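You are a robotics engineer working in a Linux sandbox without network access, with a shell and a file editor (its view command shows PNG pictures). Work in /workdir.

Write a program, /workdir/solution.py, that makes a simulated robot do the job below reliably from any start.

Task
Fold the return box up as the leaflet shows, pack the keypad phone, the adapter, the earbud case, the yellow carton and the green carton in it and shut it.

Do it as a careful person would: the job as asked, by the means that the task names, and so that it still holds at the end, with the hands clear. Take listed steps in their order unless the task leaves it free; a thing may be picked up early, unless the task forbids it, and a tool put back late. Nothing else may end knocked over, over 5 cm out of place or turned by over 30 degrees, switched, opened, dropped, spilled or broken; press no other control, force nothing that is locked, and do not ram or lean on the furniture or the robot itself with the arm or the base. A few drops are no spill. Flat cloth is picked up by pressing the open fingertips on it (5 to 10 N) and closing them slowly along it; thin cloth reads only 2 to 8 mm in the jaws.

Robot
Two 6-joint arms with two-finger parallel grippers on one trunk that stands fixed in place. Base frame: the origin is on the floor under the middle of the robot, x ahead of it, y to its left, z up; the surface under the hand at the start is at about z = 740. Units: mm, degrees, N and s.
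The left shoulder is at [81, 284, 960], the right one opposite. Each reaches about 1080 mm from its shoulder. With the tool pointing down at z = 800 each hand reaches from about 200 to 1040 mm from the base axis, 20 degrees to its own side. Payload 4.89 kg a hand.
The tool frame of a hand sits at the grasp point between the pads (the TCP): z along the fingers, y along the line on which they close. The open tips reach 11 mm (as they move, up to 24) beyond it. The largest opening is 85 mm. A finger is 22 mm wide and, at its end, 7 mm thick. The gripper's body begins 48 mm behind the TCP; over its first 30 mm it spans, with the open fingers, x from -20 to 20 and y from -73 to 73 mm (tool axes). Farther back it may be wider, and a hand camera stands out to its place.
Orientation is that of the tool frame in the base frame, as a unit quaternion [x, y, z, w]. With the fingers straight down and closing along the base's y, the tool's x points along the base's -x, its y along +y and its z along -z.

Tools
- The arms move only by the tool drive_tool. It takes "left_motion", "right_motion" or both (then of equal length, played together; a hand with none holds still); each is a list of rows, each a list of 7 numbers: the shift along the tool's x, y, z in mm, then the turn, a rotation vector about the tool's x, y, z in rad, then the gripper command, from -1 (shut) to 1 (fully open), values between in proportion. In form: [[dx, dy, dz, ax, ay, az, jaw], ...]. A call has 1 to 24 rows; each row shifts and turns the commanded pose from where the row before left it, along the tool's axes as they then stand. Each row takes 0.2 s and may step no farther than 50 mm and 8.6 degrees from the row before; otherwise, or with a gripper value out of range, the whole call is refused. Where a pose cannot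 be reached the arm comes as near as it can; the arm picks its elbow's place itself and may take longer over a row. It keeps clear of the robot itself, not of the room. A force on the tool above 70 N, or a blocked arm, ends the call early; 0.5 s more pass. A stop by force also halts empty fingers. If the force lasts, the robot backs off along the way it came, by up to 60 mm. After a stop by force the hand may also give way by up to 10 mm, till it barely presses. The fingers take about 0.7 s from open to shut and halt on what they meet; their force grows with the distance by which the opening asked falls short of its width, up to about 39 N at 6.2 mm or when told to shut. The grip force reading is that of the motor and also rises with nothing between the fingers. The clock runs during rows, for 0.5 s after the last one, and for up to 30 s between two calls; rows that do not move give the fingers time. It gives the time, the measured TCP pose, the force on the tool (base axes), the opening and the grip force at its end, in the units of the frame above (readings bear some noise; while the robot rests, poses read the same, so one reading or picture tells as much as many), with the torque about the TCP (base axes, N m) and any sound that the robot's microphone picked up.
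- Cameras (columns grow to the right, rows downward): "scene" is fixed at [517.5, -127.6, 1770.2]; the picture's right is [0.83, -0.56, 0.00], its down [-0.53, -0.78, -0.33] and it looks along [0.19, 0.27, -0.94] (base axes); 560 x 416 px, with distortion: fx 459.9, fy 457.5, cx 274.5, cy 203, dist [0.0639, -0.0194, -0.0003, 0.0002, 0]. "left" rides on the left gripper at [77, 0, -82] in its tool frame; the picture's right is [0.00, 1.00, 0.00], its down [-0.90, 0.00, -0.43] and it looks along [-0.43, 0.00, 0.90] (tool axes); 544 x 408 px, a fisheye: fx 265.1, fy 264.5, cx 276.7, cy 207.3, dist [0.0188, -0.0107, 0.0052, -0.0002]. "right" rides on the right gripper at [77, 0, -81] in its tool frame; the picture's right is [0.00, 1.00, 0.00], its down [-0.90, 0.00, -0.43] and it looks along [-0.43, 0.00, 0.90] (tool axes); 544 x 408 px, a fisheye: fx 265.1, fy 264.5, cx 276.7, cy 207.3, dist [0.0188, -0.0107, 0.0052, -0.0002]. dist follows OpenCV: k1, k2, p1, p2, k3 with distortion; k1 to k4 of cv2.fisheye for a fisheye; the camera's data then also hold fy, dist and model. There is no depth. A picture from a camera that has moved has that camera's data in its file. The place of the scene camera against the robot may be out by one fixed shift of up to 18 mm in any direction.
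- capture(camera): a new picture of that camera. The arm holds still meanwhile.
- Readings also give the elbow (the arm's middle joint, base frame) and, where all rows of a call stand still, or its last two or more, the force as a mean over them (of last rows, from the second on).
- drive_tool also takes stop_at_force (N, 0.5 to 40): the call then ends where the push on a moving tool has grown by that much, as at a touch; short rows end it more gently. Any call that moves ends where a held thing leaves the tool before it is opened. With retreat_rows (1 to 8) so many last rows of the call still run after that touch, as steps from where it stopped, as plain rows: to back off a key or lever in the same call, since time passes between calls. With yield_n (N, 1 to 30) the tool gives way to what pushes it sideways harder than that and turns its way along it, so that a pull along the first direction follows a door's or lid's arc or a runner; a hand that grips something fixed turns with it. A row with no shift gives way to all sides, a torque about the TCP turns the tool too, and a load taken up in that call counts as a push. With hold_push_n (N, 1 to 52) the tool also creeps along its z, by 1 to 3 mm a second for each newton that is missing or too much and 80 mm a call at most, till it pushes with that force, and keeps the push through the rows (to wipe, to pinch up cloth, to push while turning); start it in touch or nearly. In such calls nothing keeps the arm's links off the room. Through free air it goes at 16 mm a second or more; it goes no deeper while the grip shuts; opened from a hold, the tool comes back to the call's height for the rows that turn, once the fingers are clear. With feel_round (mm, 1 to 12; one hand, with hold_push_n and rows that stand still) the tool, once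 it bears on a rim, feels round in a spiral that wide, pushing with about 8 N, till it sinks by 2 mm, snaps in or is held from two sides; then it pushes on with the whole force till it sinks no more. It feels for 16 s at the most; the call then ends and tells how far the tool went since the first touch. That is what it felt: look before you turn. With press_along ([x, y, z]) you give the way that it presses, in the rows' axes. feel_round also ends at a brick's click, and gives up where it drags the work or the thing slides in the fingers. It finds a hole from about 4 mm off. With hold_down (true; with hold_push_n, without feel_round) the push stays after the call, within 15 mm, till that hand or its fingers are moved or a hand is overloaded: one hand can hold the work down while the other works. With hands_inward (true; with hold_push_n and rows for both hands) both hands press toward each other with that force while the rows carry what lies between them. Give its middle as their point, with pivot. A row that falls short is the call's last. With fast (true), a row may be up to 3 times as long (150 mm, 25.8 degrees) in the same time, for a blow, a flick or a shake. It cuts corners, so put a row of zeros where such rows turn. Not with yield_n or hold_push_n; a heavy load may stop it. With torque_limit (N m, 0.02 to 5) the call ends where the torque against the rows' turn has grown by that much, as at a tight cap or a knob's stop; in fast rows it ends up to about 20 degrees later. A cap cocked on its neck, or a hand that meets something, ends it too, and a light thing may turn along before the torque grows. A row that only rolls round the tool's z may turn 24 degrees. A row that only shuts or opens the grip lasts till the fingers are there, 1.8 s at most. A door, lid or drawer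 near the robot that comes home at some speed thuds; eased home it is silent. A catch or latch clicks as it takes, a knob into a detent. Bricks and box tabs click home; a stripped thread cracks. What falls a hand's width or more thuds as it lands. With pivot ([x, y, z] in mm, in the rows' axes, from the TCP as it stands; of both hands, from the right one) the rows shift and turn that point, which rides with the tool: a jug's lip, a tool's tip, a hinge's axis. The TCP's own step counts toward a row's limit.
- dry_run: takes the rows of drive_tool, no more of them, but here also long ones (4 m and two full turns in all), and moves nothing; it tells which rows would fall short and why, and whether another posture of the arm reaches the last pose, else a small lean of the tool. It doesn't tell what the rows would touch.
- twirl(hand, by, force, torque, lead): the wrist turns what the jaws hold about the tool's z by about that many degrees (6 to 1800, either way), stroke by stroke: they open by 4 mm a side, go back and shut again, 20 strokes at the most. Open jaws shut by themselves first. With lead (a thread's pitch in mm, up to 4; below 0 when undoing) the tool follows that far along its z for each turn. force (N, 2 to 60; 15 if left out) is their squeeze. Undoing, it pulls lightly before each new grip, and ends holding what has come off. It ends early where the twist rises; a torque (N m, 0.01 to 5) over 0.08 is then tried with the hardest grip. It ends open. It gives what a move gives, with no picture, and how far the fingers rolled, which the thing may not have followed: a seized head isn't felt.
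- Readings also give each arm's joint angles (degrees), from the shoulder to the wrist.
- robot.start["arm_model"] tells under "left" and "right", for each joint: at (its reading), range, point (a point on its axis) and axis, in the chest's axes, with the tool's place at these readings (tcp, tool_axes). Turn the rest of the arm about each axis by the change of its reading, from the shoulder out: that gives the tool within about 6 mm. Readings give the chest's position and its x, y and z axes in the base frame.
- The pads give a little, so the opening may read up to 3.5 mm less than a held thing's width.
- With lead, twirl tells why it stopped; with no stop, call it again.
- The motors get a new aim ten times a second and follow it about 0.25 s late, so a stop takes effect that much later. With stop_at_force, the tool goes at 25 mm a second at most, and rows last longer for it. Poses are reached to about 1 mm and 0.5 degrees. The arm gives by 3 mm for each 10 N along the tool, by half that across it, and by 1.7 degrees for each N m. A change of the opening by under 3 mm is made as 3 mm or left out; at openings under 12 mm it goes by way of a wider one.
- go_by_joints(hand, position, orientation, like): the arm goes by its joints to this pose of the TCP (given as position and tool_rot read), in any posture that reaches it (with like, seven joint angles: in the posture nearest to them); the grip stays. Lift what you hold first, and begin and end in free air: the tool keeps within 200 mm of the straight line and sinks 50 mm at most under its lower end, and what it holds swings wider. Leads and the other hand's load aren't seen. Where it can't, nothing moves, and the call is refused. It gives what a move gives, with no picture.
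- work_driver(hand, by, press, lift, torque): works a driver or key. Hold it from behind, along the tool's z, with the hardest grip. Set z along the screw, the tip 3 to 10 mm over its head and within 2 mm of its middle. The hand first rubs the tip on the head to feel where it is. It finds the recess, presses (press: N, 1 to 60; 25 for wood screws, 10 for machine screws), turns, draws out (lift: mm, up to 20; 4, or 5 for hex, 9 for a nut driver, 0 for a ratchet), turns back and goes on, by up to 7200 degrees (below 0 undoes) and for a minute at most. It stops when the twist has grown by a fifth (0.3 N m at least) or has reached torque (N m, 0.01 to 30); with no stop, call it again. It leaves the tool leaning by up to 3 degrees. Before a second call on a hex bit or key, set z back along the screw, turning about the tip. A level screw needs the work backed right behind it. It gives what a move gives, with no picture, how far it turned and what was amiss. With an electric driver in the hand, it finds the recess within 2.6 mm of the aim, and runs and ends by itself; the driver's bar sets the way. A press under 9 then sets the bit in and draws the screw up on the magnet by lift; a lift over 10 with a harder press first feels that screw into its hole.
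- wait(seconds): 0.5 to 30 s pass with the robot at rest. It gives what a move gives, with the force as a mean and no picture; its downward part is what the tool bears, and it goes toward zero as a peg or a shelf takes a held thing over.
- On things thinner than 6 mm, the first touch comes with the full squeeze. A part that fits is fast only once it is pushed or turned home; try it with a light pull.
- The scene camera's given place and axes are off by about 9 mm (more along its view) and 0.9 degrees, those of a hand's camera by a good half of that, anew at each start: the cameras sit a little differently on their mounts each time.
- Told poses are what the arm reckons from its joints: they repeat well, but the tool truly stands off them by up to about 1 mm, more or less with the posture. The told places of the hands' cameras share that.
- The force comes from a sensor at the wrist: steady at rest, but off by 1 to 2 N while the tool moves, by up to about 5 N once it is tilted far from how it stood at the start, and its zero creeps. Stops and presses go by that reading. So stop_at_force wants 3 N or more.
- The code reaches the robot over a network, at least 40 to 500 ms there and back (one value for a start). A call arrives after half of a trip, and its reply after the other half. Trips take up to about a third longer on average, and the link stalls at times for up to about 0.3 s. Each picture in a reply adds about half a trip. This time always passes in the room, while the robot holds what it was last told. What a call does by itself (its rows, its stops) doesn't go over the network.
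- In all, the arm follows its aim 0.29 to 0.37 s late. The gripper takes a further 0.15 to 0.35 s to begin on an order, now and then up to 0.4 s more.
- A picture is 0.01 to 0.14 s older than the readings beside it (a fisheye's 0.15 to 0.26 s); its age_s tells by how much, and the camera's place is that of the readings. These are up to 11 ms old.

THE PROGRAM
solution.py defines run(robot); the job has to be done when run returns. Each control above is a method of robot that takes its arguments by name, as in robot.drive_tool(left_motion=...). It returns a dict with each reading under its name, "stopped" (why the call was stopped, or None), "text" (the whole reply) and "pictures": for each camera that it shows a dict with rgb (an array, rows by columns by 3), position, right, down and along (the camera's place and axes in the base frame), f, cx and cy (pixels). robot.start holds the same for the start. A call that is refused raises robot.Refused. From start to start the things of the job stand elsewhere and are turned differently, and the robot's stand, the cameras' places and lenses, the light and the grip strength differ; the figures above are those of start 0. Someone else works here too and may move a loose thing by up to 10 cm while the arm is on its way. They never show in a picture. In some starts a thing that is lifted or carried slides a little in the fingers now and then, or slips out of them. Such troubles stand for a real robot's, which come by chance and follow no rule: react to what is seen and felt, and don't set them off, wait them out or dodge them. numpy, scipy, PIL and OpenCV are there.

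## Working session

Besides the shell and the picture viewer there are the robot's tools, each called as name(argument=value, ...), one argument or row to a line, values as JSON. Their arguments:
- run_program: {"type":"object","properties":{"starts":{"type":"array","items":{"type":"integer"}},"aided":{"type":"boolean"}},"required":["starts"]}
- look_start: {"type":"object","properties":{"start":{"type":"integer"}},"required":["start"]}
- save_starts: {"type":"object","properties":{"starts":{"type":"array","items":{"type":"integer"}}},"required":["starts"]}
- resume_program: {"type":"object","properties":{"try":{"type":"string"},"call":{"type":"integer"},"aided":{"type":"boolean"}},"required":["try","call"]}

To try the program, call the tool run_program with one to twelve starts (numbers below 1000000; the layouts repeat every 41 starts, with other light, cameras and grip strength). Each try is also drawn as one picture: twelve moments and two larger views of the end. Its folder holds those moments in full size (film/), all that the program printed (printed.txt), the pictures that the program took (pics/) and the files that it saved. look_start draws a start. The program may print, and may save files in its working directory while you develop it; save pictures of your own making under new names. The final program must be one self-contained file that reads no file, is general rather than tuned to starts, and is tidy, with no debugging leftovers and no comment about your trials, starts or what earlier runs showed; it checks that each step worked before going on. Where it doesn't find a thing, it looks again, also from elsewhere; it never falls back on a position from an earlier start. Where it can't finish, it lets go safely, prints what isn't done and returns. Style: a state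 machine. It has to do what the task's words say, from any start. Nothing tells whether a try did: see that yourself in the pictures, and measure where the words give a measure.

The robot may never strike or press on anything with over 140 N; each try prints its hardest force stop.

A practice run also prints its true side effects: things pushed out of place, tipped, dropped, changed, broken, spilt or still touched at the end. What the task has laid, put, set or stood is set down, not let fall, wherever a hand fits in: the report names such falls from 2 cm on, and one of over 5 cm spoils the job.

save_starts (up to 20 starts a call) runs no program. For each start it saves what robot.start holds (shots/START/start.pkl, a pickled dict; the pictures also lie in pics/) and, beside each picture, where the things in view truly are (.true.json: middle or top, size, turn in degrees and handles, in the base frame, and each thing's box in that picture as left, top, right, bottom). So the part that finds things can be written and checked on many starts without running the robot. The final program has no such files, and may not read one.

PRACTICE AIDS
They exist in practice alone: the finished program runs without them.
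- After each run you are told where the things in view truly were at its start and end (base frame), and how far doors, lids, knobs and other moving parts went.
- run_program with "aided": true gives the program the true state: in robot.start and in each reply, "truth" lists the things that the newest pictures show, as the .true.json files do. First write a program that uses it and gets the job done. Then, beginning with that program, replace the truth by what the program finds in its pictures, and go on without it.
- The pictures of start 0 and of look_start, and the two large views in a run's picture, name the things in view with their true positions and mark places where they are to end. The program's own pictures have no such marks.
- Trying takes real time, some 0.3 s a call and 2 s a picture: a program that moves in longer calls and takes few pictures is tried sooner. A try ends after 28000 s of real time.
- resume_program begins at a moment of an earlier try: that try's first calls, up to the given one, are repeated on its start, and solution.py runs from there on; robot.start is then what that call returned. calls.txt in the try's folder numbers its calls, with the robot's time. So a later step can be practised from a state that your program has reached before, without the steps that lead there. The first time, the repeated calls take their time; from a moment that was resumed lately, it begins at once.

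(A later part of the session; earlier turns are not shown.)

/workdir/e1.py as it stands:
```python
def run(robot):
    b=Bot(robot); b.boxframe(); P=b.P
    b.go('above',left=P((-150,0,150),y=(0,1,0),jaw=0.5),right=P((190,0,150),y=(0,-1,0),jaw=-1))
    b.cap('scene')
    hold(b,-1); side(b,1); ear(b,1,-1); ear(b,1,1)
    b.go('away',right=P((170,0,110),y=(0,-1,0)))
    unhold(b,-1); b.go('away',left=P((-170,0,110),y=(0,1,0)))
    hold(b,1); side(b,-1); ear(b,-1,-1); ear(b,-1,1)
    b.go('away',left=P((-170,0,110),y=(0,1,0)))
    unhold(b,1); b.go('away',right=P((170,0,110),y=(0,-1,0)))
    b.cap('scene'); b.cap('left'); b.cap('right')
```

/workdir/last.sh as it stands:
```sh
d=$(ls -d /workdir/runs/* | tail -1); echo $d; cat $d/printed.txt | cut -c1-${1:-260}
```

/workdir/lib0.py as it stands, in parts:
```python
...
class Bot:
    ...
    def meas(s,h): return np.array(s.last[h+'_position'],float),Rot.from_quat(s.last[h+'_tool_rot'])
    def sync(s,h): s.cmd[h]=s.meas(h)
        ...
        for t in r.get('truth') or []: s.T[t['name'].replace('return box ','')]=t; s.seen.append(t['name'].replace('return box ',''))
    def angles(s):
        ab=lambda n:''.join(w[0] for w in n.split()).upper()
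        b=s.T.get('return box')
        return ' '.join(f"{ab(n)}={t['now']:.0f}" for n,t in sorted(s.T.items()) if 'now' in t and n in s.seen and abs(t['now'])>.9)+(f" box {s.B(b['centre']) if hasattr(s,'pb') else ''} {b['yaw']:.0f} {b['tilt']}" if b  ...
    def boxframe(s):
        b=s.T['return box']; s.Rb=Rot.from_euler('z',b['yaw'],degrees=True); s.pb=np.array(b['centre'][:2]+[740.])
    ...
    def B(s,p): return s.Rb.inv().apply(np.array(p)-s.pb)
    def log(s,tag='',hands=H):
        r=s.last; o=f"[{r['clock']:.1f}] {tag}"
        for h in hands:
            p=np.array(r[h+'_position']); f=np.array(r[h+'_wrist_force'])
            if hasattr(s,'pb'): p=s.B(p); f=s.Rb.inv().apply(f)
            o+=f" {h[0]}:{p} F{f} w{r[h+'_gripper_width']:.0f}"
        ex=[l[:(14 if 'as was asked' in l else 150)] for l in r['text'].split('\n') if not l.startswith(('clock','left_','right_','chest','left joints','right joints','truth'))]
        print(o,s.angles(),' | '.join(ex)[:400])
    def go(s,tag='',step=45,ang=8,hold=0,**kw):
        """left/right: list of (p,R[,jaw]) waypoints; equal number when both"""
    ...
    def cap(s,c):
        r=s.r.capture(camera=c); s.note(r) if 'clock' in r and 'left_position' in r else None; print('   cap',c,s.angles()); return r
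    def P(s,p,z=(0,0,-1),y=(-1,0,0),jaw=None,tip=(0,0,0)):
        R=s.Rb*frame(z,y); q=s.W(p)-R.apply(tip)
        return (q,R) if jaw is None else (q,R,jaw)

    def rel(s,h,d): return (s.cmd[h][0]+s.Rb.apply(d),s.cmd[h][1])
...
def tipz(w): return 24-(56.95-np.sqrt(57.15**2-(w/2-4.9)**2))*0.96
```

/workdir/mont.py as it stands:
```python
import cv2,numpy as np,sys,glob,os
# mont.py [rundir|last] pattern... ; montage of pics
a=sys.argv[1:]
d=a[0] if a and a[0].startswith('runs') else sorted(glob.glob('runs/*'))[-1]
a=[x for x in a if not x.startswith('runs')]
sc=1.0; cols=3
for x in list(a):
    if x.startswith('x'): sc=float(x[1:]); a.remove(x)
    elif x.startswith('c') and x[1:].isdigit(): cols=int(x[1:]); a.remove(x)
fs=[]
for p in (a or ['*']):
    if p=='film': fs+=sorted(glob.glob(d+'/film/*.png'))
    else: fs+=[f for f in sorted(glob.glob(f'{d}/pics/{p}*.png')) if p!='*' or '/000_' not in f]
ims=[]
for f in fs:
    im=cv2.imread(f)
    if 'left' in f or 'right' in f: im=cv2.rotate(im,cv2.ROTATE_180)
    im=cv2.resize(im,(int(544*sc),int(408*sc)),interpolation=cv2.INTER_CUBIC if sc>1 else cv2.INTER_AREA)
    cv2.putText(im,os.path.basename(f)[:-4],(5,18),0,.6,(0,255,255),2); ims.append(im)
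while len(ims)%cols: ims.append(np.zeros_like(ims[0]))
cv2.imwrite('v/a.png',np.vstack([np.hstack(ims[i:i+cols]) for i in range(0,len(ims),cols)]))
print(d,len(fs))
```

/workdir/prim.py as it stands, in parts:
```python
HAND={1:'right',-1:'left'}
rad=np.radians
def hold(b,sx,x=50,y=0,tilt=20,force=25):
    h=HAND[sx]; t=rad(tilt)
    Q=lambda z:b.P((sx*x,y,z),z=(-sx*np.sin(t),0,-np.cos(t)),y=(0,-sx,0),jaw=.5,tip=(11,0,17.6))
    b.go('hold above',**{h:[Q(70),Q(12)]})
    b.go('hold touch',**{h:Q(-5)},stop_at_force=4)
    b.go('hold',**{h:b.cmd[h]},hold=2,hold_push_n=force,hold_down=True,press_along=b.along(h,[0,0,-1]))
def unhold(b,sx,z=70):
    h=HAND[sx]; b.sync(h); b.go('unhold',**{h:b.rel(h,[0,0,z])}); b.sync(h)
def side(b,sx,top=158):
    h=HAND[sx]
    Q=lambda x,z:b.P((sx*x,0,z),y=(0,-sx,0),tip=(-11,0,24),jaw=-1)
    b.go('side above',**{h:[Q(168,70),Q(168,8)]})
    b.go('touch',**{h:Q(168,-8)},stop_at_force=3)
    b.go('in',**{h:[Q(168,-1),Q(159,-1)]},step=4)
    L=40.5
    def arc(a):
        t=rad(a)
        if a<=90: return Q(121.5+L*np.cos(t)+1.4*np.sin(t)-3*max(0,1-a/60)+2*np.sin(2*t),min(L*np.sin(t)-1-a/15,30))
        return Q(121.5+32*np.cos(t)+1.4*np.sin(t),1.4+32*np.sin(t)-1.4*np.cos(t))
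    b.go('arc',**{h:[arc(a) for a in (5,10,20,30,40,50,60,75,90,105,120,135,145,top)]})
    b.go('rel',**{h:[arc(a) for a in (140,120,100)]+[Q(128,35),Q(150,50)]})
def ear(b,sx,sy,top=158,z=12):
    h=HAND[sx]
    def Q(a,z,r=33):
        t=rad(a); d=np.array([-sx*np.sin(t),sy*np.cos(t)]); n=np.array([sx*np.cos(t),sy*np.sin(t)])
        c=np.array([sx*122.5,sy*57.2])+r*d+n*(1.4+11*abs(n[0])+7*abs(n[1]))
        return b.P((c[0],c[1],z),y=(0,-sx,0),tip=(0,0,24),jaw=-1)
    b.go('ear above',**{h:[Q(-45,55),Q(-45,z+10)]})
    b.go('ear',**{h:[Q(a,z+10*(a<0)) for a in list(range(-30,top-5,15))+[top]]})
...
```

```bash
cd /workdir; sh last.sh | head -24; python3 mont.py x1.1
```

```text
/workdir/runs/009_start21
[3.8] above l:[-149.5 -0.3 149.7] F[-0.7 -0.7 -0.1] w64 r:[189.7 -0.0 149.9] F[0.1 -0.2 -0.1] w0  box [0.0 0.0 1.0] -89 0 
   cap scene  box [0.0 0.0 1.0] -89 0
[6.1] hold above l:[-45.7 -0.5 33.0] F[-0.1 1.3 -0.7] w64  box [0.0 0.0 1.0] -89 0 
[7.7] hold touch l:[-45.8 -0.6 23.6] F[0.0 1.2 0.5] w64  box [0.0 0.0 1.0] -89 0 stopped in row
[9.8] hold l:[-45.4 0.1 22.5] F[0.2 -2.4 22.8] w66  box [0.0 0.0 1.0] -89 0 
[11.6] side above r:[179.3 -0.4 31.9] F[0.3 -0.5 -0.2] w0  box [0.0 0.0 1.0] -89 0 
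[13.2] touch r:[179.3 -0.5 24.1] F[-0.2 1.2 1.8] w0  box [0.0 0.0 1.0] -89 0 stopped in row
[14.9] in r:[173.1 -0.0 24.2] F[8.4 -1.0 3.8] w0  box [0.0 0.0 1.0] -89 0 
[18.8] arc r:[103.5 -0.6 38.8] F[-0.1 -0.2 0.5] w0  box [0.0 0.0 1.0] -89 0 
[21.6] rel r:[160.6 0.2 73.7] F[-0.5 -0.3 -0.2] w0  box [0.0 0.0 1.0] -89 0 
[23.1] ear above r:[155.1 -70.5 45.0] F[-0.5 -0.6 0.1] w0  box [0.0 0.0 1.0] -89 0 
[26.8] ear r:[96.7 -31.1 34.8] F[-0.5 0.1 0.2] w0  box [0.0 0.0 1.0] -89 0 
[29.0] rel r:[95.1 -79.4 78.1] F[0.2 -0.5 0.0] w0  box [0.0 0.0 1.0] -89 0 
[30.9] ear above r:[155.5 70.6 45.7] F[-0.2 -0.2 0.4] w0  box [0.0 0.0 1.0] -89 0 
[34.6] ear r:[96.5 32.1 35.2] F[-0.7 0.1 0.1] w0  box [0.0 0.0 1.0] -89 0 
[36.7] rel r:[95.1 80.1 78.4] F[-0.4 -0.2 0.0] w0  box [0.0 0.0 1.0] -89 0 
[38.4] away r:[169.7 0.0 109.0] F[-0.2 -0.1 0.0] w0  box [0.0 0.0 1.0] -89 0 
[39.6] unhold l:[-45.8 -0.4 78.4] F[0.0 1.0 -1.3] w63  box [0.0 0.0 1.0] -89 0 stopped in row 2 (left hand): the held thing left the tool; the commanded pose is now the measured one
[41.1] away l:[-169.7 -0.4 109.8] F[0.2 -0.1 0.2] w63  box [0.0 0.0 1.0] -89 0 
[44.0] hold above r:[45.5 0.3 31.7] F[-0.7 -0.8 -0.1] w64  box [0.0 0.0 1.0] -89 0 
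[45.5] hold touch r:[45.1 0.9 23.9] F[-0.9 -1.2 1.1] w64  box [0.0 0.0 1.0] -89 0 stopped in row
[47.0] hold r:[44.5 1.4 22.3] F[-0.1 -4.3 21.6] w66  box [0.0 0.0 1.0] -89 0 
[49.2] side above l:[-179.0 -0.5 32.1] F[-0.0 -0.5 0.3] w0  box [0.0 0.0 1.0] -89 0 
runs/009_start21 4
```

View /workdir/v/a.png

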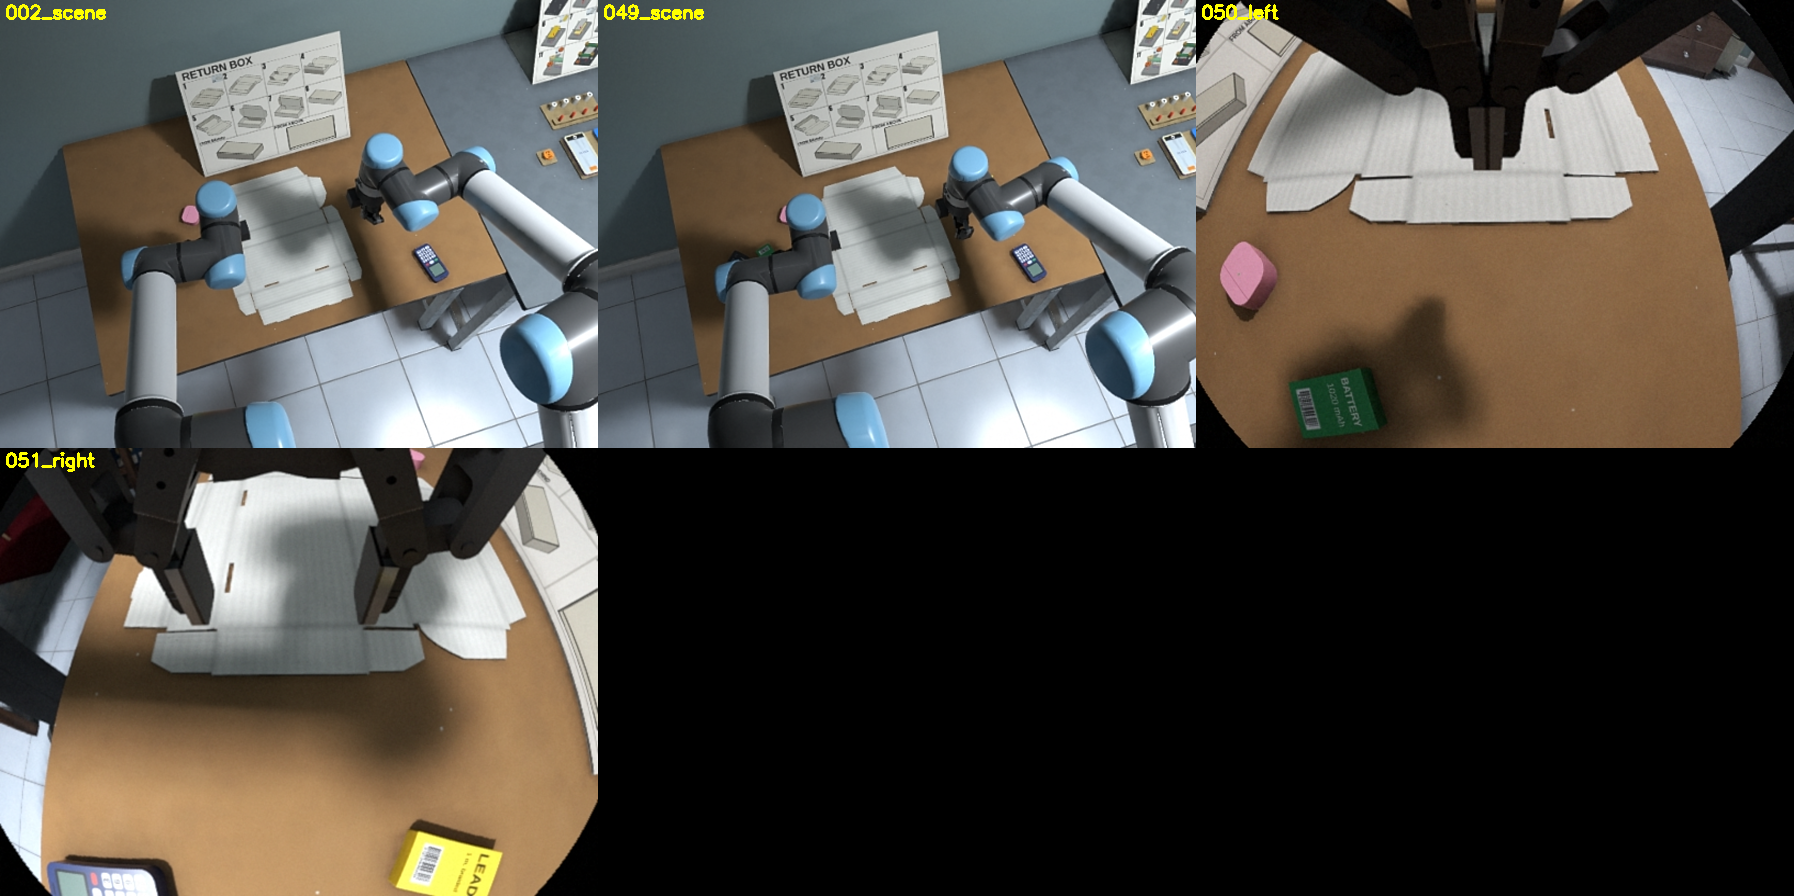

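```bash
cd /workdir; python3 - <<'E'
s=open('prim.py').read()
a=s.index("def unhold"); e=s.index("def ear")
s=s[:a]+'''def unhold(b,sx,z=70):
    h=HAND[sx]; b.sync(h); T=b.rel(h,[0,0,z])
    if b.go('unhold',**{h:T})['stopped']: b.go('unhold',**{h:T})
def side(b,sx,top=158):
    h=HAND[sx]
    Q=lambda x,z:b.P((sx*x,0,z),y=(0,-sx,0),tip=(-11,0,24),jaw=-1)
    b.go('side above',**{h:[Q(168,70),Q(168,6)]})
    b.go('touch',**{h:Q(168,-8)},stop_at_force=3)
    z0=b.B(b.meas(h)[0])[2]-24
    b.go('in',**{h:Q(152,z0-.5)},stop_at_force=7)
    x0=sx*b.B(b.meas(h)[0])[0]-11-40.5
    print('hinge',x0,z0)
    L=40.5
    def arc(a):
        t=rad(a)
        if a<=90: return Q(x0+L*np.cos(t)+1.5*np.sin(t)-np.interp(a,[0,30,60],[4,3.5,0]),z0+min(L*np.sin(t)-.5-a/8,30))
        return Q(x0+32*np.cos(t)+1.5*np.sin(t),z0+1.5+32*np.sin(t)-1.5*np.cos(t))
    b.go('arc',**{h:[arc(a) for a in (0,0,2,5,8,12,16,22,30)]})
    b.go('arc',**{h:[arc(a) for a in (40,50,60)]})
    b.go('arc',**{h:[arc(a) for a in (75,90,105,120,135,145,top)]})
    b.go('rel',**{h:[arc(a) for a in (140,120,100)]+[Q(128,35),Q(150,50)]})
'''+s[e:]
open('prim.py','w').write(s)
s=open('lib0.py').read()
s=s.replace("""(f" box {s.B(b['centre']) if hasattr(s,'pb') else ''} {b['yaw']:.0f} {b['tilt']}" if""","""(" b%.0f,%.0f,%.0f"%(*(s.B(b['centre'])[:2] if hasattr(s,'pb') else (0,0)),b['yaw'])+(f" tilt{b['tilt']}" if b['tilt'] else '') if""")
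s=s.replace("""        print(o,s.angles(),""","""        s.out(o,s.angles(),""").replace("print('   cap'","s.out('   cap'")
s=s.replace("    def angles(s):","""    def out(s,*a):
        s.lines.append(' '.join(str(x) for x in a)); open('log.txt','w').write('\\n'.join(s.lines)+'\\n')
    def angles(s):""").replace("s.T={}\n","s.T={}; s.lines=[]\n")
open('lib0.py','w').write(s)
E
sed -i "s/print('hinge'/b.out('hinge'/" prim.py
cat > last.sh <<'E'
for d in $(ls -d /workdir/runs/* | tail -${1:-1}); do echo $d; cat $(find $d -name log.txt) | cut -c1-260; done
E
cat lib0.py prim.py e1.py > solution.py
```

```text
(no output)
```

run_program(
  starts=[21,24],
  aided=true,
)

```text
start 21: the program ran to its end; ended at 88 s after 45 calls; force stops 0; side effects: none; picture: runs/010_start21/film.png
truly, at the start (base frame, mm): return box middle [745.0, 44.0, 741.0], turned -89.0 degrees; keypad phone middle [623.0, -291.0, 748.0], turned 102.0 degrees; return box inside top [747.0, 44.0, 743.0], turned -89.0 degrees; adapter middle [846.0, 409.0, 749.0], turned 136.0 degrees; earbud case middle [931.0, 258.0, 749.0], turned -31.0 degrees; yellow carton middle [855.0, -261.0, 749.0], turned -113.0 degrees; green carton middle [836.0, 336.0, 748.0], turned 110.0 degrees; return box right front ear middle [666.0, -99.0, 741.0], turned to 0.0 degrees (shut 90.0, open 0.0); return box right side middle [748.0, -98.0, 741.0], turned to 0.0 degrees (shut 90.0, open 0.0); return box right back ear middle [829.0, -96.0, 741.0], turned to 0.0 degrees (shut 90.0, open 0.0); return box inner wall middle [617.0, 42.0, 741.0], turned to -0.0 degrees (shut 90.0, open 0.0); return box wall top middle [640.0, 42.0, 741.0], turned to -0.0 degrees (shut 90.0, open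 0.0); return box front wall middle [664.0, 43.0, 741.0], turned to -0.0 degrees (shut 90.0, open 0.0)
truly, at the end (base frame, mm): return box middle [746.0, 45.0, 741.0], turned -89.0 degrees; keypad phone middle [623.0, -291.0, 748.0], turned 102.0 degrees; return box inside top [748.0, 45.0, 743.0], turned -89.0 degrees; adapter middle [846.0, 409.0, 749.0], turned 136.0 degrees; earbud case middle [931.0, 258.0, 749.0], turned -31.0 degrees; yellow carton middle [855.0, -261.0, 749.0], turned -113.0 degrees; green carton middle [836.0, 336.0, 748.0], turned 110.0 degrees; return box left side middle [743.0, 173.0, 761.0], turned to 70.1 degrees (shut 90.0, open 0.0); return box right side middle [749.0, -84.0, 761.0], turned to 69.3 degrees (shut 90.0, open 0.0); return box left back ear middle [806.0, 153.0, 768.0], turned to 78.8 degrees (shut 90.0, open 0.0); return box left front ear middle [682.0, 148.0, 769.0], turned to 79.2 degrees (shut 90.0, open 0.0); return box right front ear middle [687.0, -62.0, 770.0], turned to 80.0 degrees (shut 90.0, open 0.0); return box right back ear middle [809.0, -61.0, 769.0], turned to 81.9 degrees (shut 90.0, open 0.0); return box left lid wing middle [903.0, 180.0, 742.0], turned to 0.0 degrees (shut 90.0, open 0.0); return box right lid wing middle [909.0, -83.0, 742.0], turned to 0.0 degrees (shut 90.0, open 0.0); return box back wall middle [828.0, 47.0, 742.0], turned to 0.1 degrees (shut 90.0, open 0.0)
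truly, parts that move: return box right front ear turns from 90 (shut) to 0 (open) degrees: 0 at the start, -15 to 155.3 on the way, 80 at the end; return box right side turns from 90 (shut) to 0 (open) degrees: 0 at the start, 0 to 142.8 on the way, 69.3 at the end; return box right back ear turns from 90 (shut) to 0 (open) degrees: 0 at the start, -15 to 158.9 on the way, 81.9 at the end; return box inner wall turns from 90 (shut) to 0 (open) degrees: -0 at the start, -0 to -0 on the way, -0 at the end; return box wall top turns from 90 (shut) to 0 (open) degrees: -0 at the start, -0 to -0 on the way, -0 at the end; return box front wall turns from 90 (shut) to 0 (open) degrees: -0 at the start, -0 to -0 on the way, 0 at the end; return box left side turns from 90 (shut) to 0 (open) degrees: 0 at the start, 0 to 142.8 on the way, 70.1 at the end; return box left back ear turns from 90 (shut) to 0 (open) degrees: 0 at the start, -15 to 153.5 on the way, 78.8 at the end

start 24: the program ran to its end; ended at 87 s after 45 calls; force stops 0; side effects: none; picture: runs/010_start24/film.png
truly, at the start (base frame, mm): return box middle [735.0, -86.0, 741.0], turned -92.0 degrees; keypad phone middle [679.0, -348.0, 748.0], turned -15.0 degrees; return box inside top [736.0, -86.0, 743.0], turned -92.0 degrees; adapter middle [861.0, 275.0, 749.0], turned 108.0 degrees; earbud case middle [818.0, 170.0, 749.0], turned 11.0 degrees; yellow carton middle [923.0, -312.0, 749.0], turned 141.0 degrees; green carton middle [740.0, 172.0, 748.0], turned 116.0 degrees; return box right front ear middle [646.0, -224.0, 741.0], turned to 0.0 degrees (shut 90.0, open 0.0); return box right side middle [728.0, -228.0, 741.0], turned to 0.0 degrees (shut 90.0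, open 0.0); return box left front ear middle [658.0, 59.0, 741.0], turned to 0.0 degrees (shut 90.0, open 0.0); return box right back ear middle [809.0, -231.0, 741.0], turned to 0.0 degrees (shut 90.0, open 0.0); return box left side middle [741.0, 56.0, 741.0], turned to 0.0 degrees (shut 90.0, open 0.0); return box right lid wing middle [888.0, -225.0, 741.0], turned to 0.0 degrees (shut 90.0, open 0.0); return box inner wall middle [606.0, -81.0, 741.0], turned to -0.0 degrees (shut 90.0, open 0.0); return box front wall middle [653.0, -83.0, 741.0], turned to -0.0 degrees (shut 90.0, open 0.0); return box wall top middle [630.0, -82.0, 741.0], turned to -0.0 degrees (shut 90.0, open 0.0)
truly, at the end (base frame, mm): return box middle [735.0, -86.0, 741.0], turned -92.0 degrees; keypad phone middle [679.0, -348.0, 748.0], turned -15.0 degrees; return box inside top [737.0, -86.0, 743.0], turned -92.0 degrees; adapter middle [861.0, 275.0, 749.0], turned 108.0 degrees; earbud case middle [818.0, 170.0, 749.0], turned 11.0 degrees; yellow carton middle [923.0, -312.0, 749.0], turned 141.0 degrees; green carton middle [740.0, 172.0, 748.0], turned 116.0 degrees; return box right side middle [730.0, -214.0, 761.0], turned to 69.9 degrees (shut 90.0, open 0.0); return box left side middle [741.0, 56.0, 742.0], turned to 0.7 degrees (shut 90.0, open 0.0); return box right back ear middle [792.0, -195.0, 769.0], turned to 78.9 degrees (shut 90.0, open 0.0); return box right front ear middle [670.0, -188.0, 769.0], turned to 80.5 degrees (shut 90.0, open 0.0); return box left back ear middle [822.0, 53.0, 742.0], turned to 0.1 degrees (shut 90.0, open 0.0); return box left front ear middle [658.0, 60.0, 742.0], turned to 0.0 degrees (shut 90.0, open 0.0); return box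 left lid wing middle [900.0, 39.0, 742.0], turned to -0.0 degrees (shut 90.0, open 0.0); return box right lid wing middle [889.0, -224.0, 742.0], turned to 0.0 degrees (shut 90.0, open 0.0); return box front wall middle [654.0, -82.0, 742.0], turned to 0.0 degrees (shut 90.0, open 0.0)
truly, parts that move: return box right front ear turns from 90 (shut) to 0 (open) degrees: 0 at the start, -16.3 to 156.5 on the way, 80.5 at the end; return box right side turns from 90 (shut) to 0 (open) degrees: 0 at the start, 0 to 143.2 on the way, 69.9 at the end; return box left front ear turns from 90 (shut) to 0 (open) degrees: 0 at the start, 0 to 0 on the way, 0 at the end; return box right back ear turns from 90 (shut) to 0 (open) degrees: 0 at the start, -16.2 to 154 on the way, 78.9 at the end; return box left side turns from 90 (shut) to 0 (open) degrees: 0 at the start, 0 to 0.8 on the way, 0.7 at the end; return box right lid wing turns from 90 (shut) to 0 (open) degrees: 0 at the start, 0 to 0 on the way, 0 at the end; return box inner wall turns from 90 (shut) to 0 (open) degrees: -0 at the start, -0 to -0 on the way, -0 at the end; return box front wall turns from 90 (shut) to 0 (open) degrees: -0 at the start, -0 to -0 on the way, 0 at the end
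```

```bash
cd /workdir; sh last.sh 2 | grep -v "above\|away\|touch\|hold"; python3 mont.py x1.1
```

```text
/workdir/runs/010_start21
   cap scene  b0,0,-89
[14.6] in r:[172.1 0.1 23.9] F[-0.9 -0.1 0.9] w0  b-1,1,-89 stopped in row
hinge 120.62789079637051 0.10000000000002274
[17.4] arc r:[169.3 -0.4 38.6] F[9.4 0.0 -1.3] w0 RS=21 b-1,1,-89 
[18.9] arc r:[159.5 -0.3 54.1] F[12.7 -3.8 8.3] w0 RS=47 b-1,1,-89 
[21.2] arc r:[108.1 -0.7 44.1] F[12.3 -5.3 11.7] w0 RBE=-15 RFE=-15 RS=143 b-2,1,-89 
[24.1] rel r:[161.1 0.4 73.1] F[-0.5 -0.3 0.1] w0 RBE=-6 RFE=-6 RS=73 b-2,1,-89 
[29.3] ear r:[97.1 -31.9 34.7] F[-0.2 -0.8 0.2] w0 RBE=-6 RFE=155 RS=71 b-2,1,-89 
[31.4] rel r:[96.0 -79.5 78.0] F[-0.3 -0.2 0.2] w0 RFE=80 RS=69 b-2,1,-89 
[37.0] ear r:[97.6 31.7 34.9] F[-0.9 0.5 0.1] w0 RBE=159 RFE=80 RS=70 b-2,1,-89 
[39.2] rel r:[96.3 79.6 77.9] F[-0.2 0.1 -0.1] w0 RBE=82 RS=69 b-2,1,-89 
[56.3] in l:[-174.3 -0.3 24.0] F[0.6 0.2 1.4] w0 RBE=82 RFE=80 RS=69 b-1,1,-89 stopped in row
hinge 122.83104620700203 0.0
[59.0] arc l:[-171.0 -0.3 39.4] F[-10.8 0.6 -0.7] w0 LS=22 RBE=82 RFE=80 RS=69 b-1,1,-89 
[60.5] arc l:[-161.6 -0.1 54.0] F[-13.6 -2.8 7.7] w0 LS=47 RBE=82 RFE=80 RS=69 b-1,1,-89 
[62.8] arc l:[-109.9 0.1 44.4] F[-13.2 -5.0 11.5] w0 LBE=-15 LFE=-15 LS=143 RBE=82 RFE=80 RS=69 b-1,1,-89 
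[64.7] rel l:[-161.4 -0.5 73.8] F[-0.1 -0.1 0.1] w0 LBE=-6 LFE=-6 LS=73 RBE=82 RFE=80 RS=69 b-1,1,-89 
[70.9] ear l:[-96.8 -30.8 35.4] F[0.4 -1.1 0.4] w0 LBE=-6 LFE=154 LS=70 RBE=82 RFE=80 RS=69 b-1,1,-89 
[73.1] rel l:[-95.3 -79.3 77.6] F[-0.0 -0.8 -0.4] w0 LFE=79 LS=70 RBE=82 RFE=80 RS=69 b-1,1,-89 
[78.8] ear l:[-96.7 32.5 34.8] F[0.7 0.2 0.2] w0 LBE=154 LFE=79 LS=71 RBE=82 RFE=80 RS=69 b-1,1,-89 
[80.9] rel l:[-95.0 79.5 78.3] F[0.1 0.1 -0.2] w0 LBE=79 LS=70 RBE=82 RFE=80 RS=69 b-1,1,-89 
   cap scene LBE=79 LFE=79 LS=70 RBE=82 RFE=80 RS=69 b-1,1,-89
   cap left LBE=79 LFE=79 LS=70 RBE=82 RFE=80 RS=69 b-1,1,-89
   cap right LBE=79 LFE=79 LS=70 RBE=82 RFE=80 RS=69 b-1,1,-89
/workdir/runs/010_start24
   cap scene  b0,0,-92
[13.8] in r:[172.5 -0.7 23.3] F[3.3 -1.1 1.4] w0  b0,0,-92 stopped in row
hinge 121.02880520599882 -0.6000000000000263
[16.5] arc r:[169.5 -0.7 38.2] F[14.7 -0.8 -0.4] w0 RS=21 b0,0,-92 
[17.9] arc r:[158.8 -0.4 54.4] F[16.2 -4.1 10.0] w0 RS=49 b0,0,-92 
[20.2] arc r:[107.1 -0.9 43.7] F[13.8 -4.8 14.6] w0 RBE=-16 RFE=-16 RS=143 b0,0,-92 
[22.9] rel r:[161.0 -0.1 72.5] F[0.9 -0.4 -0.3] w0 RBE=-7 RFE=-7 RS=73 b0,0,-92 
[28.2] ear r:[97.0 -31.8 35.2] F[0.0 -0.5 -0.1] w0 RBE=-7 RFE=156 RS=70 b0,0,-92 
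[30.3] rel r:[95.6 -79.8 77.4] F[1.0 -0.2 -0.7] w0 RFE=81 RS=69 b0,0,-92 
[35.8] ear r:[96.3 32.0 34.9] F[0.3 0.3 0.8] w0 RBE=154 RFE=80 RS=70 b0,0,-92 
[37.9] rel r:[95.2 79.2 78.6] F[1.2 -0.6 -0.5] w0 RBE=79 RS=70 b0,0,-92 
[54.5] in l:[-176.1 -0.4 24.2] F[1.7 -0.4 1.7] w0 RBE=79 RFE=80 RS=70 b0,0,-92 stopped in row
hinge 124.59171268656507 0.10000000000001563
[57.1] arc l:[-168.4 -0.9 39.8] F[-0.3 -0.3 -0.3] w0 RBE=79 RFE=80 RS=70 b0,0,-92 
[59.5] arc l:[-157.1 0.4 50.4] F[0.1 -0.2 0.1] w0 RBE=79 RFE=80 RS=70 b0,0,-92 
[62.6] arc l:[-106.7 0.3 38.2] F[0.4 -0.3 0.1] w0 RBE=79 RFE=80 RS=70 b0,0,-92 
[64.5] rel l:[-161.3 -0.3 72.8] F[0.1 -0.4 0.2] w0 RBE=79 RFE=80 RS=70 b0,0,-92 
[69.6] ear l:[-97.1 -32.7 35.0] F[0.0 -0.8 0.2] w0 RBE=79 RFE=80 RS=70 b0,0,-92 
[71.7] rel l:[-96.4 -80.1 77.7] F[0.1 0.4 -0.2] w0 RBE=79 RFE=80 RS=70 b0,0,-92 
[77.3] ear l:[-97.1 31.5 35.4] F[0.5 0.3 0.2] w0 RBE=79 RFE=80 RS=70 b0,0,-92 
[79.3] rel l:[-96.0 78.8 77.9] F[0.2 0.0 0.0] w0 RBE=79 RFE=80 RS=70 b0,0,-92 
   cap scene RBE=79 RFE=80 RS=70 b0,0,-92
   cap left RBE=79 RFE=80 RS=70 b0,0,-92
   cap right RBE=79 RFE=80 RS=70 b0,0,-92
runs/010_start24 4
```

View /workdir/v/a.png

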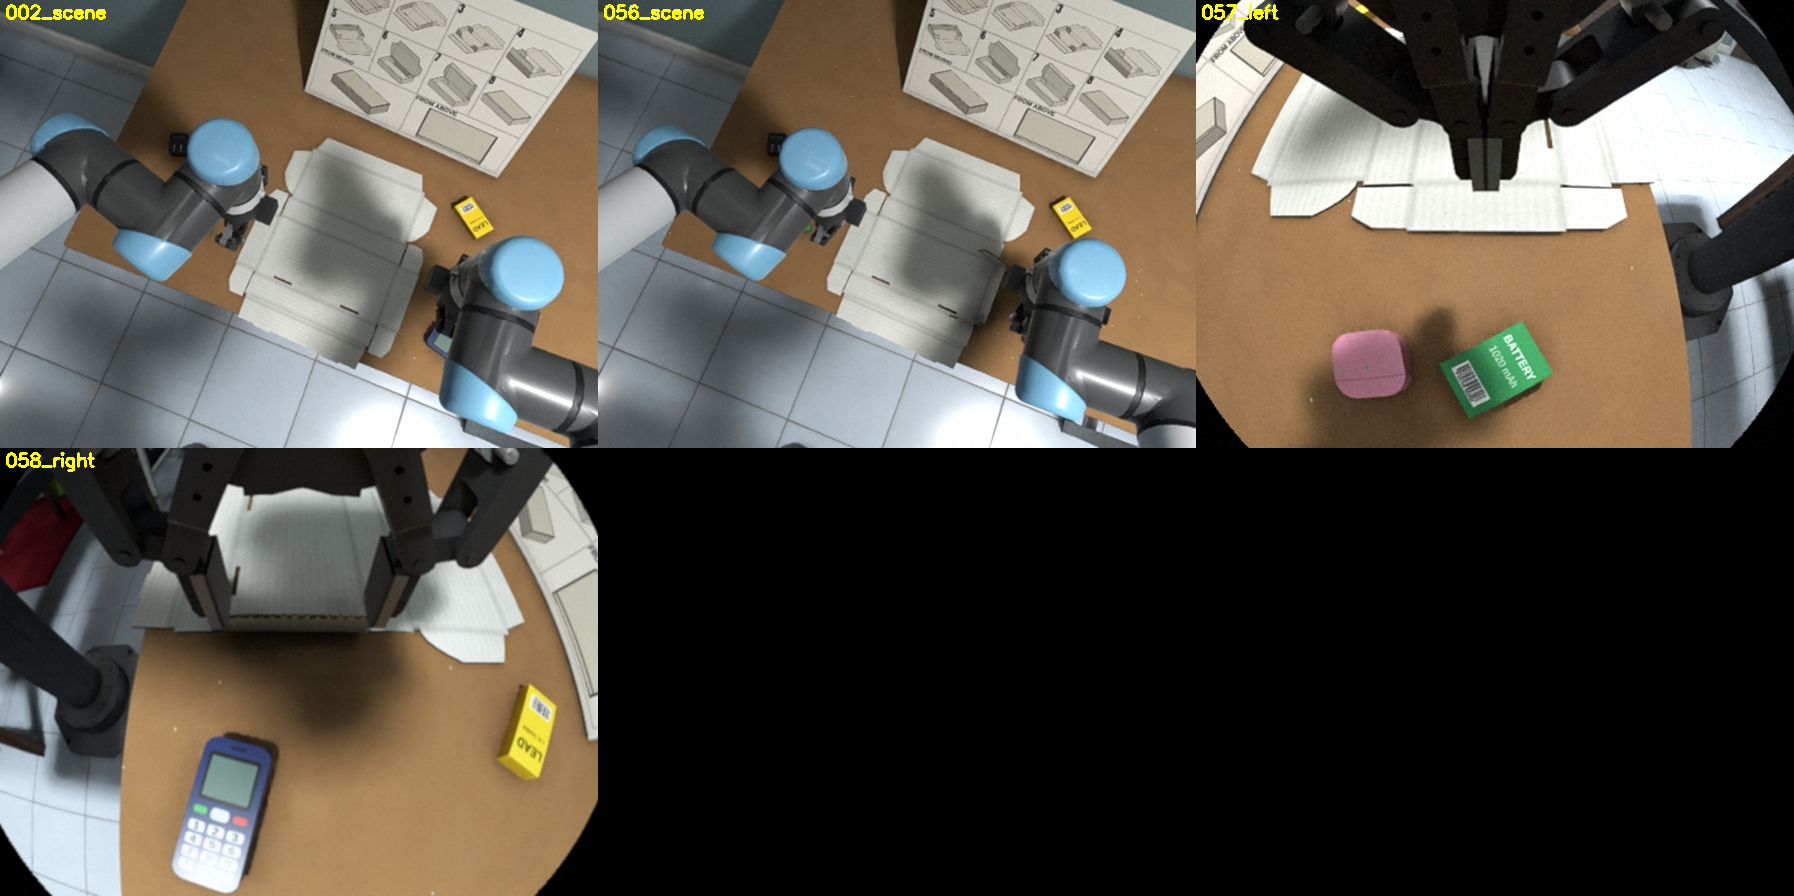

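```bash
cd /workdir; tail -4 runs/010_start21/calls.txt; cat >> prim.py <<'E'
def catch(b,h,Q,edge,want=7):
    """Q(u,z): pose with finger face at u along outward direction; returns edge position and table height"""
    b.go('above',**{h:[Q(edge+7,70),Q(edge+7,6)]})
    b.go('touch',**{h:Q(edge+7,-8)},stop_at_force=3)
    o=Q(0,0)[0]; u=Q(1,0)[0]-o
    z0=(b.meas(h)[0]-o)[2]
    f0=np.array(b.last[h+'_wrist_force'])
    c=edge-want/2.7-.3
    b.go('in',**{h:[Q(edge+7,z0-.6),Q(edge+2,z0-.6),Q(c,z0-.6)]},step=3)
    for i in range(4):
        f=(np.array(b.last[h+'_wrist_force'])-f0)@u
        if f>want-2: break
        c-=2; b.go('in',**{h:Q(c,z0-.6)})
    return (b.meas(h)[0]-o)@u,z0,c
def front1(b,x=25):
    h='right'
    Q=lambda u,z:b.P((x,-u,z),y=(-1,0,0),tip=(-11,0,24),jaw=-1)
    e,z0,c=catch(b,h,Q,146.5,6)
    L=41
    def arc(a):
        t=rad(a); return Q(c-L+L*np.cos(t)+1.5*np.sin(t),z0+L*np.sin(t)-.5-a/8)
    b.go('arc',**{h:[arc(a) for a in (2,5,8,12)]})
    b.go('arc',**{h:[arc(a) for a in (16,22,30)]})
    b.go('arc',**{h:[arc(a) for a in (40,50)]})
    for u,z in ((115,27),(100,25),(85,25),(72,25),(62,25)): b.go('push',**{h:Q(u,z)})
    b.go('rel',**{h:[Q(100,22),Q(135,25),Q(150,60)]})
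def two(b,h,x,lo,up):
    """pose of the open gripper whose pad tips lie at lo and up (Y,z)"""
    lo=np.array(lo,float); up=np.array(up,float); d=up-lo; w=np.linalg.norm(d); d/=w; m=(lo+up)/2
    sx=1 if h=='right' else -1
    return b.P((x,m[0],m[1]),z=(0,d[1],-d[0]),y=(0,-sx*d[0],-sx*d[1]),jaw=float(min(1,w/42.5-1)),tip=(0,0,tipz(min(w,85))))
def front2(b,x=25):
    h='right'; T=lambda lo,up:two(b,h,x,lo,up)
    b.go('pre',**{h:T((-170,50),(-135,85))})
    b.go('pre',**{h:T((-150,25),(-112,60))})
    for lo,up in (((-120,22),(-85,60)),((-100,22),(-65,58)),((-80,22),(-48,54)),((-63,22),(-30,46))):
        b.go('over',**{h:T(lo,up)})
    b.cap('scene'); b.cap('right')
    for be in (110,130,150,165,180):
        t=rad(be-90); up=np.array([-54,42.6])+24*np.array([np.cos(t),-np.sin(t)])+1.5*np.array([np.sin(t),np.cos(t)])
        b.go(f'roll{be}',**{h:T((-62.5,20),up)})
    b.cap('scene'); b.cap('right')
    b.go('pinch',**{h:b.cmd[h]+(-1,)})
    b.go('open',**{h:b.cmd[h]+(0,)})
    b.go('up',**{h:b.rel(h,[0,0,80])})
E
cat > e1.py <<'E'
def run(robot):
    b=Bot(robot); b.boxframe(); P=b.P
    b.cap('scene')
    hold(b,-1,x=55,y=10,tilt=22)
    ear(b,1,1); ear(b,1,1)
    b.go('away',right=P((150,0,110),y=(0,-1,0)))
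    front1(b); b.cap('scene')
    front2(b)
    b.cap('scene'); b.cap('right')
E
cat lib0.py prim.py e1.py > solution.py
```

```text
42 86.4 s drive_tool
43 86.7 s capture
44 87.0 s capture
45 87.5 s capture
```

resume_program(
  try="runs/010_start21",
  call=42,
  aided=true,
)

```text
start 21: the program ran to its end; ended at 158 s after 44 calls; force stops 0; side effects: return box is still touched; picture: runs/011_start21/film.png
truly, at the start (base frame, mm): return box middle [745.0, 44.0, 741.0], turned -89.0 degrees; keypad phone middle [623.0, -291.0, 748.0], turned 102.0 degrees; return box inside top [747.0, 44.0, 743.0], turned -89.0 degrees; adapter middle [846.0, 409.0, 749.0], turned 136.0 degrees; earbud case middle [931.0, 258.0, 749.0], turned -31.0 degrees; yellow carton middle [855.0, -261.0, 749.0], turned -113.0 degrees; green carton middle [836.0, 336.0, 748.0], turned 110.0 degrees; return box right front ear middle [666.0, -99.0, 741.0], turned to 0.0 degrees (shut 90.0, open 0.0); return box right side middle [748.0, -98.0, 741.0], turned to 0.0 degrees (shut 90.0, open 0.0); return box right back ear middle [829.0, -96.0, 741.0], turned to 0.0 degrees (shut 90.0, open 0.0); return box inner wall middle [617.0, 42.0, 741.0], turned to -0.0 degrees (shut 90.0, open 0.0); return box wall top middle [640.0, 42.0, 741.0], turned to -0.0 degrees (shut 90.0, open 0.0); return box front wall middle [664.0, 43.0, 741.0], turned to -0.0 degrees (shut 90.0, open 0.0)
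truly, at the end (base frame, mm): return box middle [756.0, 47.0, 741.0], turned -87.0 degrees; keypad phone middle [623.0, -291.0, 748.0], turned 102.0 degrees; return box inside top [758.0, 47.0, 743.0], turned -87.0 degrees; adapter middle [846.0, 409.0, 749.0], turned 136.0 degrees; earbud case middle [931.0, 258.0, 749.0], turned -31.0 degrees; yellow carton middle [855.0, -261.0, 749.0], turned -113.0 degrees; green carton middle [836.0, 336.0, 748.0], turned 110.0 degrees; return box left side middle [749.0, 175.0, 761.0], turned to 70.1 degrees (shut 90.0, open 0.0); return box left back ear middle [812.0, 157.0, 768.0], turned to 78.6 degrees (shut 90.0, open 0.0); return box left front ear middle [688.0, 148.0, 769.0], turned to 79.1 degrees (shut 90.0, open 0.0); return box back wall middle [838.0, 51.0, 742.0], turned to 0.3 degrees (shut 90.0, open 0.0); return box front wall middle [675.0, 42.0, 742.0], turned to 0.6 degrees (shut 90.0, open 0.0); return box wall top middle [651.0, 40.0, 742.0], turned to -0.6 degrees (shut 90.0, open 0.0); return box right front ear middle [701.0, -63.0, 770.0], turned to 79.9 degrees (shut 90.0, open 0.0); return box inner wall middle [628.0, 39.0, 742.0], turned to -0.6 degrees (shut 90.0, open 0.0); return box right side middle [764.0, -83.0, 761.0], turned to 67.6 degrees (shut 90.0, open 0.0)
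truly, parts that move: return box right front ear turns from 90 (shut) to 0 (open) degrees: 0 at the start, -15 to 155.3 on the way, 79.9 at the end; return box right side turns from 90 (shut) to 0 (open) degrees: 0 at the start, 0 to 142.8 on the way, 67.6 at the end; return box right back ear turns from 90 (shut) to 0 (open) degrees: 0 at the start, -15 to 158.9 on the way, 86.7 at the end; return box inner wall turns from 90 (shut) to 0 (open) degrees: -0 at the start, -0.6 to 7.9 on the way, -0.6 at the end; return box wall top turns from 90 (shut) to 0 (open) degrees: -0 at the start, -0.6 to 8.8 on the way, -0.6 at the end; return box front wall turns from 90 (shut) to 0 (open) degrees: -0 at the start, -0 to 7.4 on the way, 0.6 at the end; return box left side turns from 90 (shut) to 0 (open) degrees: 0 at the start, 0 to 142.8 on the way, 70.1 at the end; return box left back ear turns from 90 (shut) to 0 (open) degrees: 0 at the start, -15 to 153.5 on the way, 78.6 at the end
```

```bash
cd /workdir; sh last.sh 1 | grep -v "above\|away\|touch\|hold" | head -22; python3 mont.py x1.1
```

```text
/workdir/runs/011_start21
   cap scene LBE=79 LFE=79 LS=70 RBE=82 RFE=80 RS=69 b0,0,-89
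[100.2] ear r:[97.4 31.4 35.0] F[-0.5 0.4 -0.2] w0 LBE=79 LFE=79 LS=70 RBE=156 RFE=80 RS=69 b0,0,-89 
[102.4] rel r:[96.2 79.1 78.1] F[-0.2 0.2 0.0] w0 LBE=79 LFE=79 LS=70 RBE=85 RS=68 b0,0,-89 
[107.6] ear r:[97.3 31.7 35.3] F[-0.9 0.2 0.2] w0 LBE=79 LFE=79 LS=70 RBE=155 RFE=80 RS=68 b0,0,-89 
[109.8] rel r:[95.5 78.8 78.4] F[-0.2 -0.3 -0.2] w0 LBE=79 LFE=79 LS=70 RBE=87 RS=68 b0,0,-89 
[118.4] in r:[25.3 -157.4 24.0] F[1.1 -7.0 3.1] w0 LBE=79 LFE=79 LS=70 RFE=80 b0,1,-89 
[120.1] arc r:[25.6 -156.9 29.5] F[-0.8 -6.8 -0.4] w0 FW=3 LBE=79 LFE=79 LS=70 RFE=80 b0,1,-89 
[121.7] arc r:[26.0 -154.1 38.8] F[1.1 -10.2 0.2] w0 FW=6 IW=3 LBE=79 LFE=79 LS=70 RFE=80 WT=4 b0,2,-88 
[123.0] arc r:[26.4 -146.8 47.6] F[4.0 -15.0 2.9] w0 FW=7 IW=8 LBE=79 LFE=79 LS=70 RFE=80 WT=9 b-1,7,-88 
[124.8] push r:[25.1 -126.0 50.7] F[0.2 -0.3 0.1] w0 LBE=79 LFE=79 LS=70 RFE=80 b-2,11,-87 
[125.9] push r:[25.5 -111.0 48.3] F[-0.5 0.0 0.2] w0 LBE=79 LFE=79 LS=70 RFE=80 b-2,11,-87 
[127.1] push r:[25.0 -95.7 48.3] F[-0.4 -0.3 0.5] w0 LBE=79 LFE=79 LS=70 RFE=80 RS=68 b-2,11,-87 
[128.2] push r:[24.9 -83.4 48.7] F[-0.2 -0.2 0.1] w0 LBE=79 LFE=79 LS=70 RFE=80 RS=68 b-2,11,-87 
[129.3] push r:[25.1 -73.2 48.3] F[0.1 -0.1 -0.1] w0 LBE=79 LFE=79 LS=70 RFE=80 RS=68 b-2,11,-87 
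[130.8] rel r:[25.5 -161.5 83.4] F[-0.4 -0.4 0.1] w0 LBE=79 LFE=79 LS=70 RFE=80 b-2,11,-87 
   cap scene LBE=79 LFE=79 LS=70 RFE=80 b-2,11,-87
[134.8] pre r:[25.5 -167.5 82.0] F[-1.8 -1.0 2.0] w49 LBE=79 LFE=79 LS=70 RFE=80 b-2,11,-87 
[136.6] pre r:[24.8 -145.2 56.9] F[-1.4 -1.3 1.9] w52 LBE=79 LFE=79 LS=70 RFE=80 b-2,11,-87 
[137.7] over r:[25.2 -117.8 54.7] F[-1.4 -1.6 2.1] w52 LBE=79 LFE=79 LS=70 RFE=80 b-2,11,-87 
[139.5] over r:[25.3 -97.8 54.2] F[-1.6 -1.2 1.9] w49 LBE=79 LFE=79 LS=70 RFE=80 RS=68 b-2,11,-87 
[141.3] over r:[25.0 -79.2 53.2] F[-1.3 -1.7 2.3] w45 LBE=79 LFE=79 LS=70 RFE=80 RS=68 b-2,11,-87 
runs/011_start21 8
```

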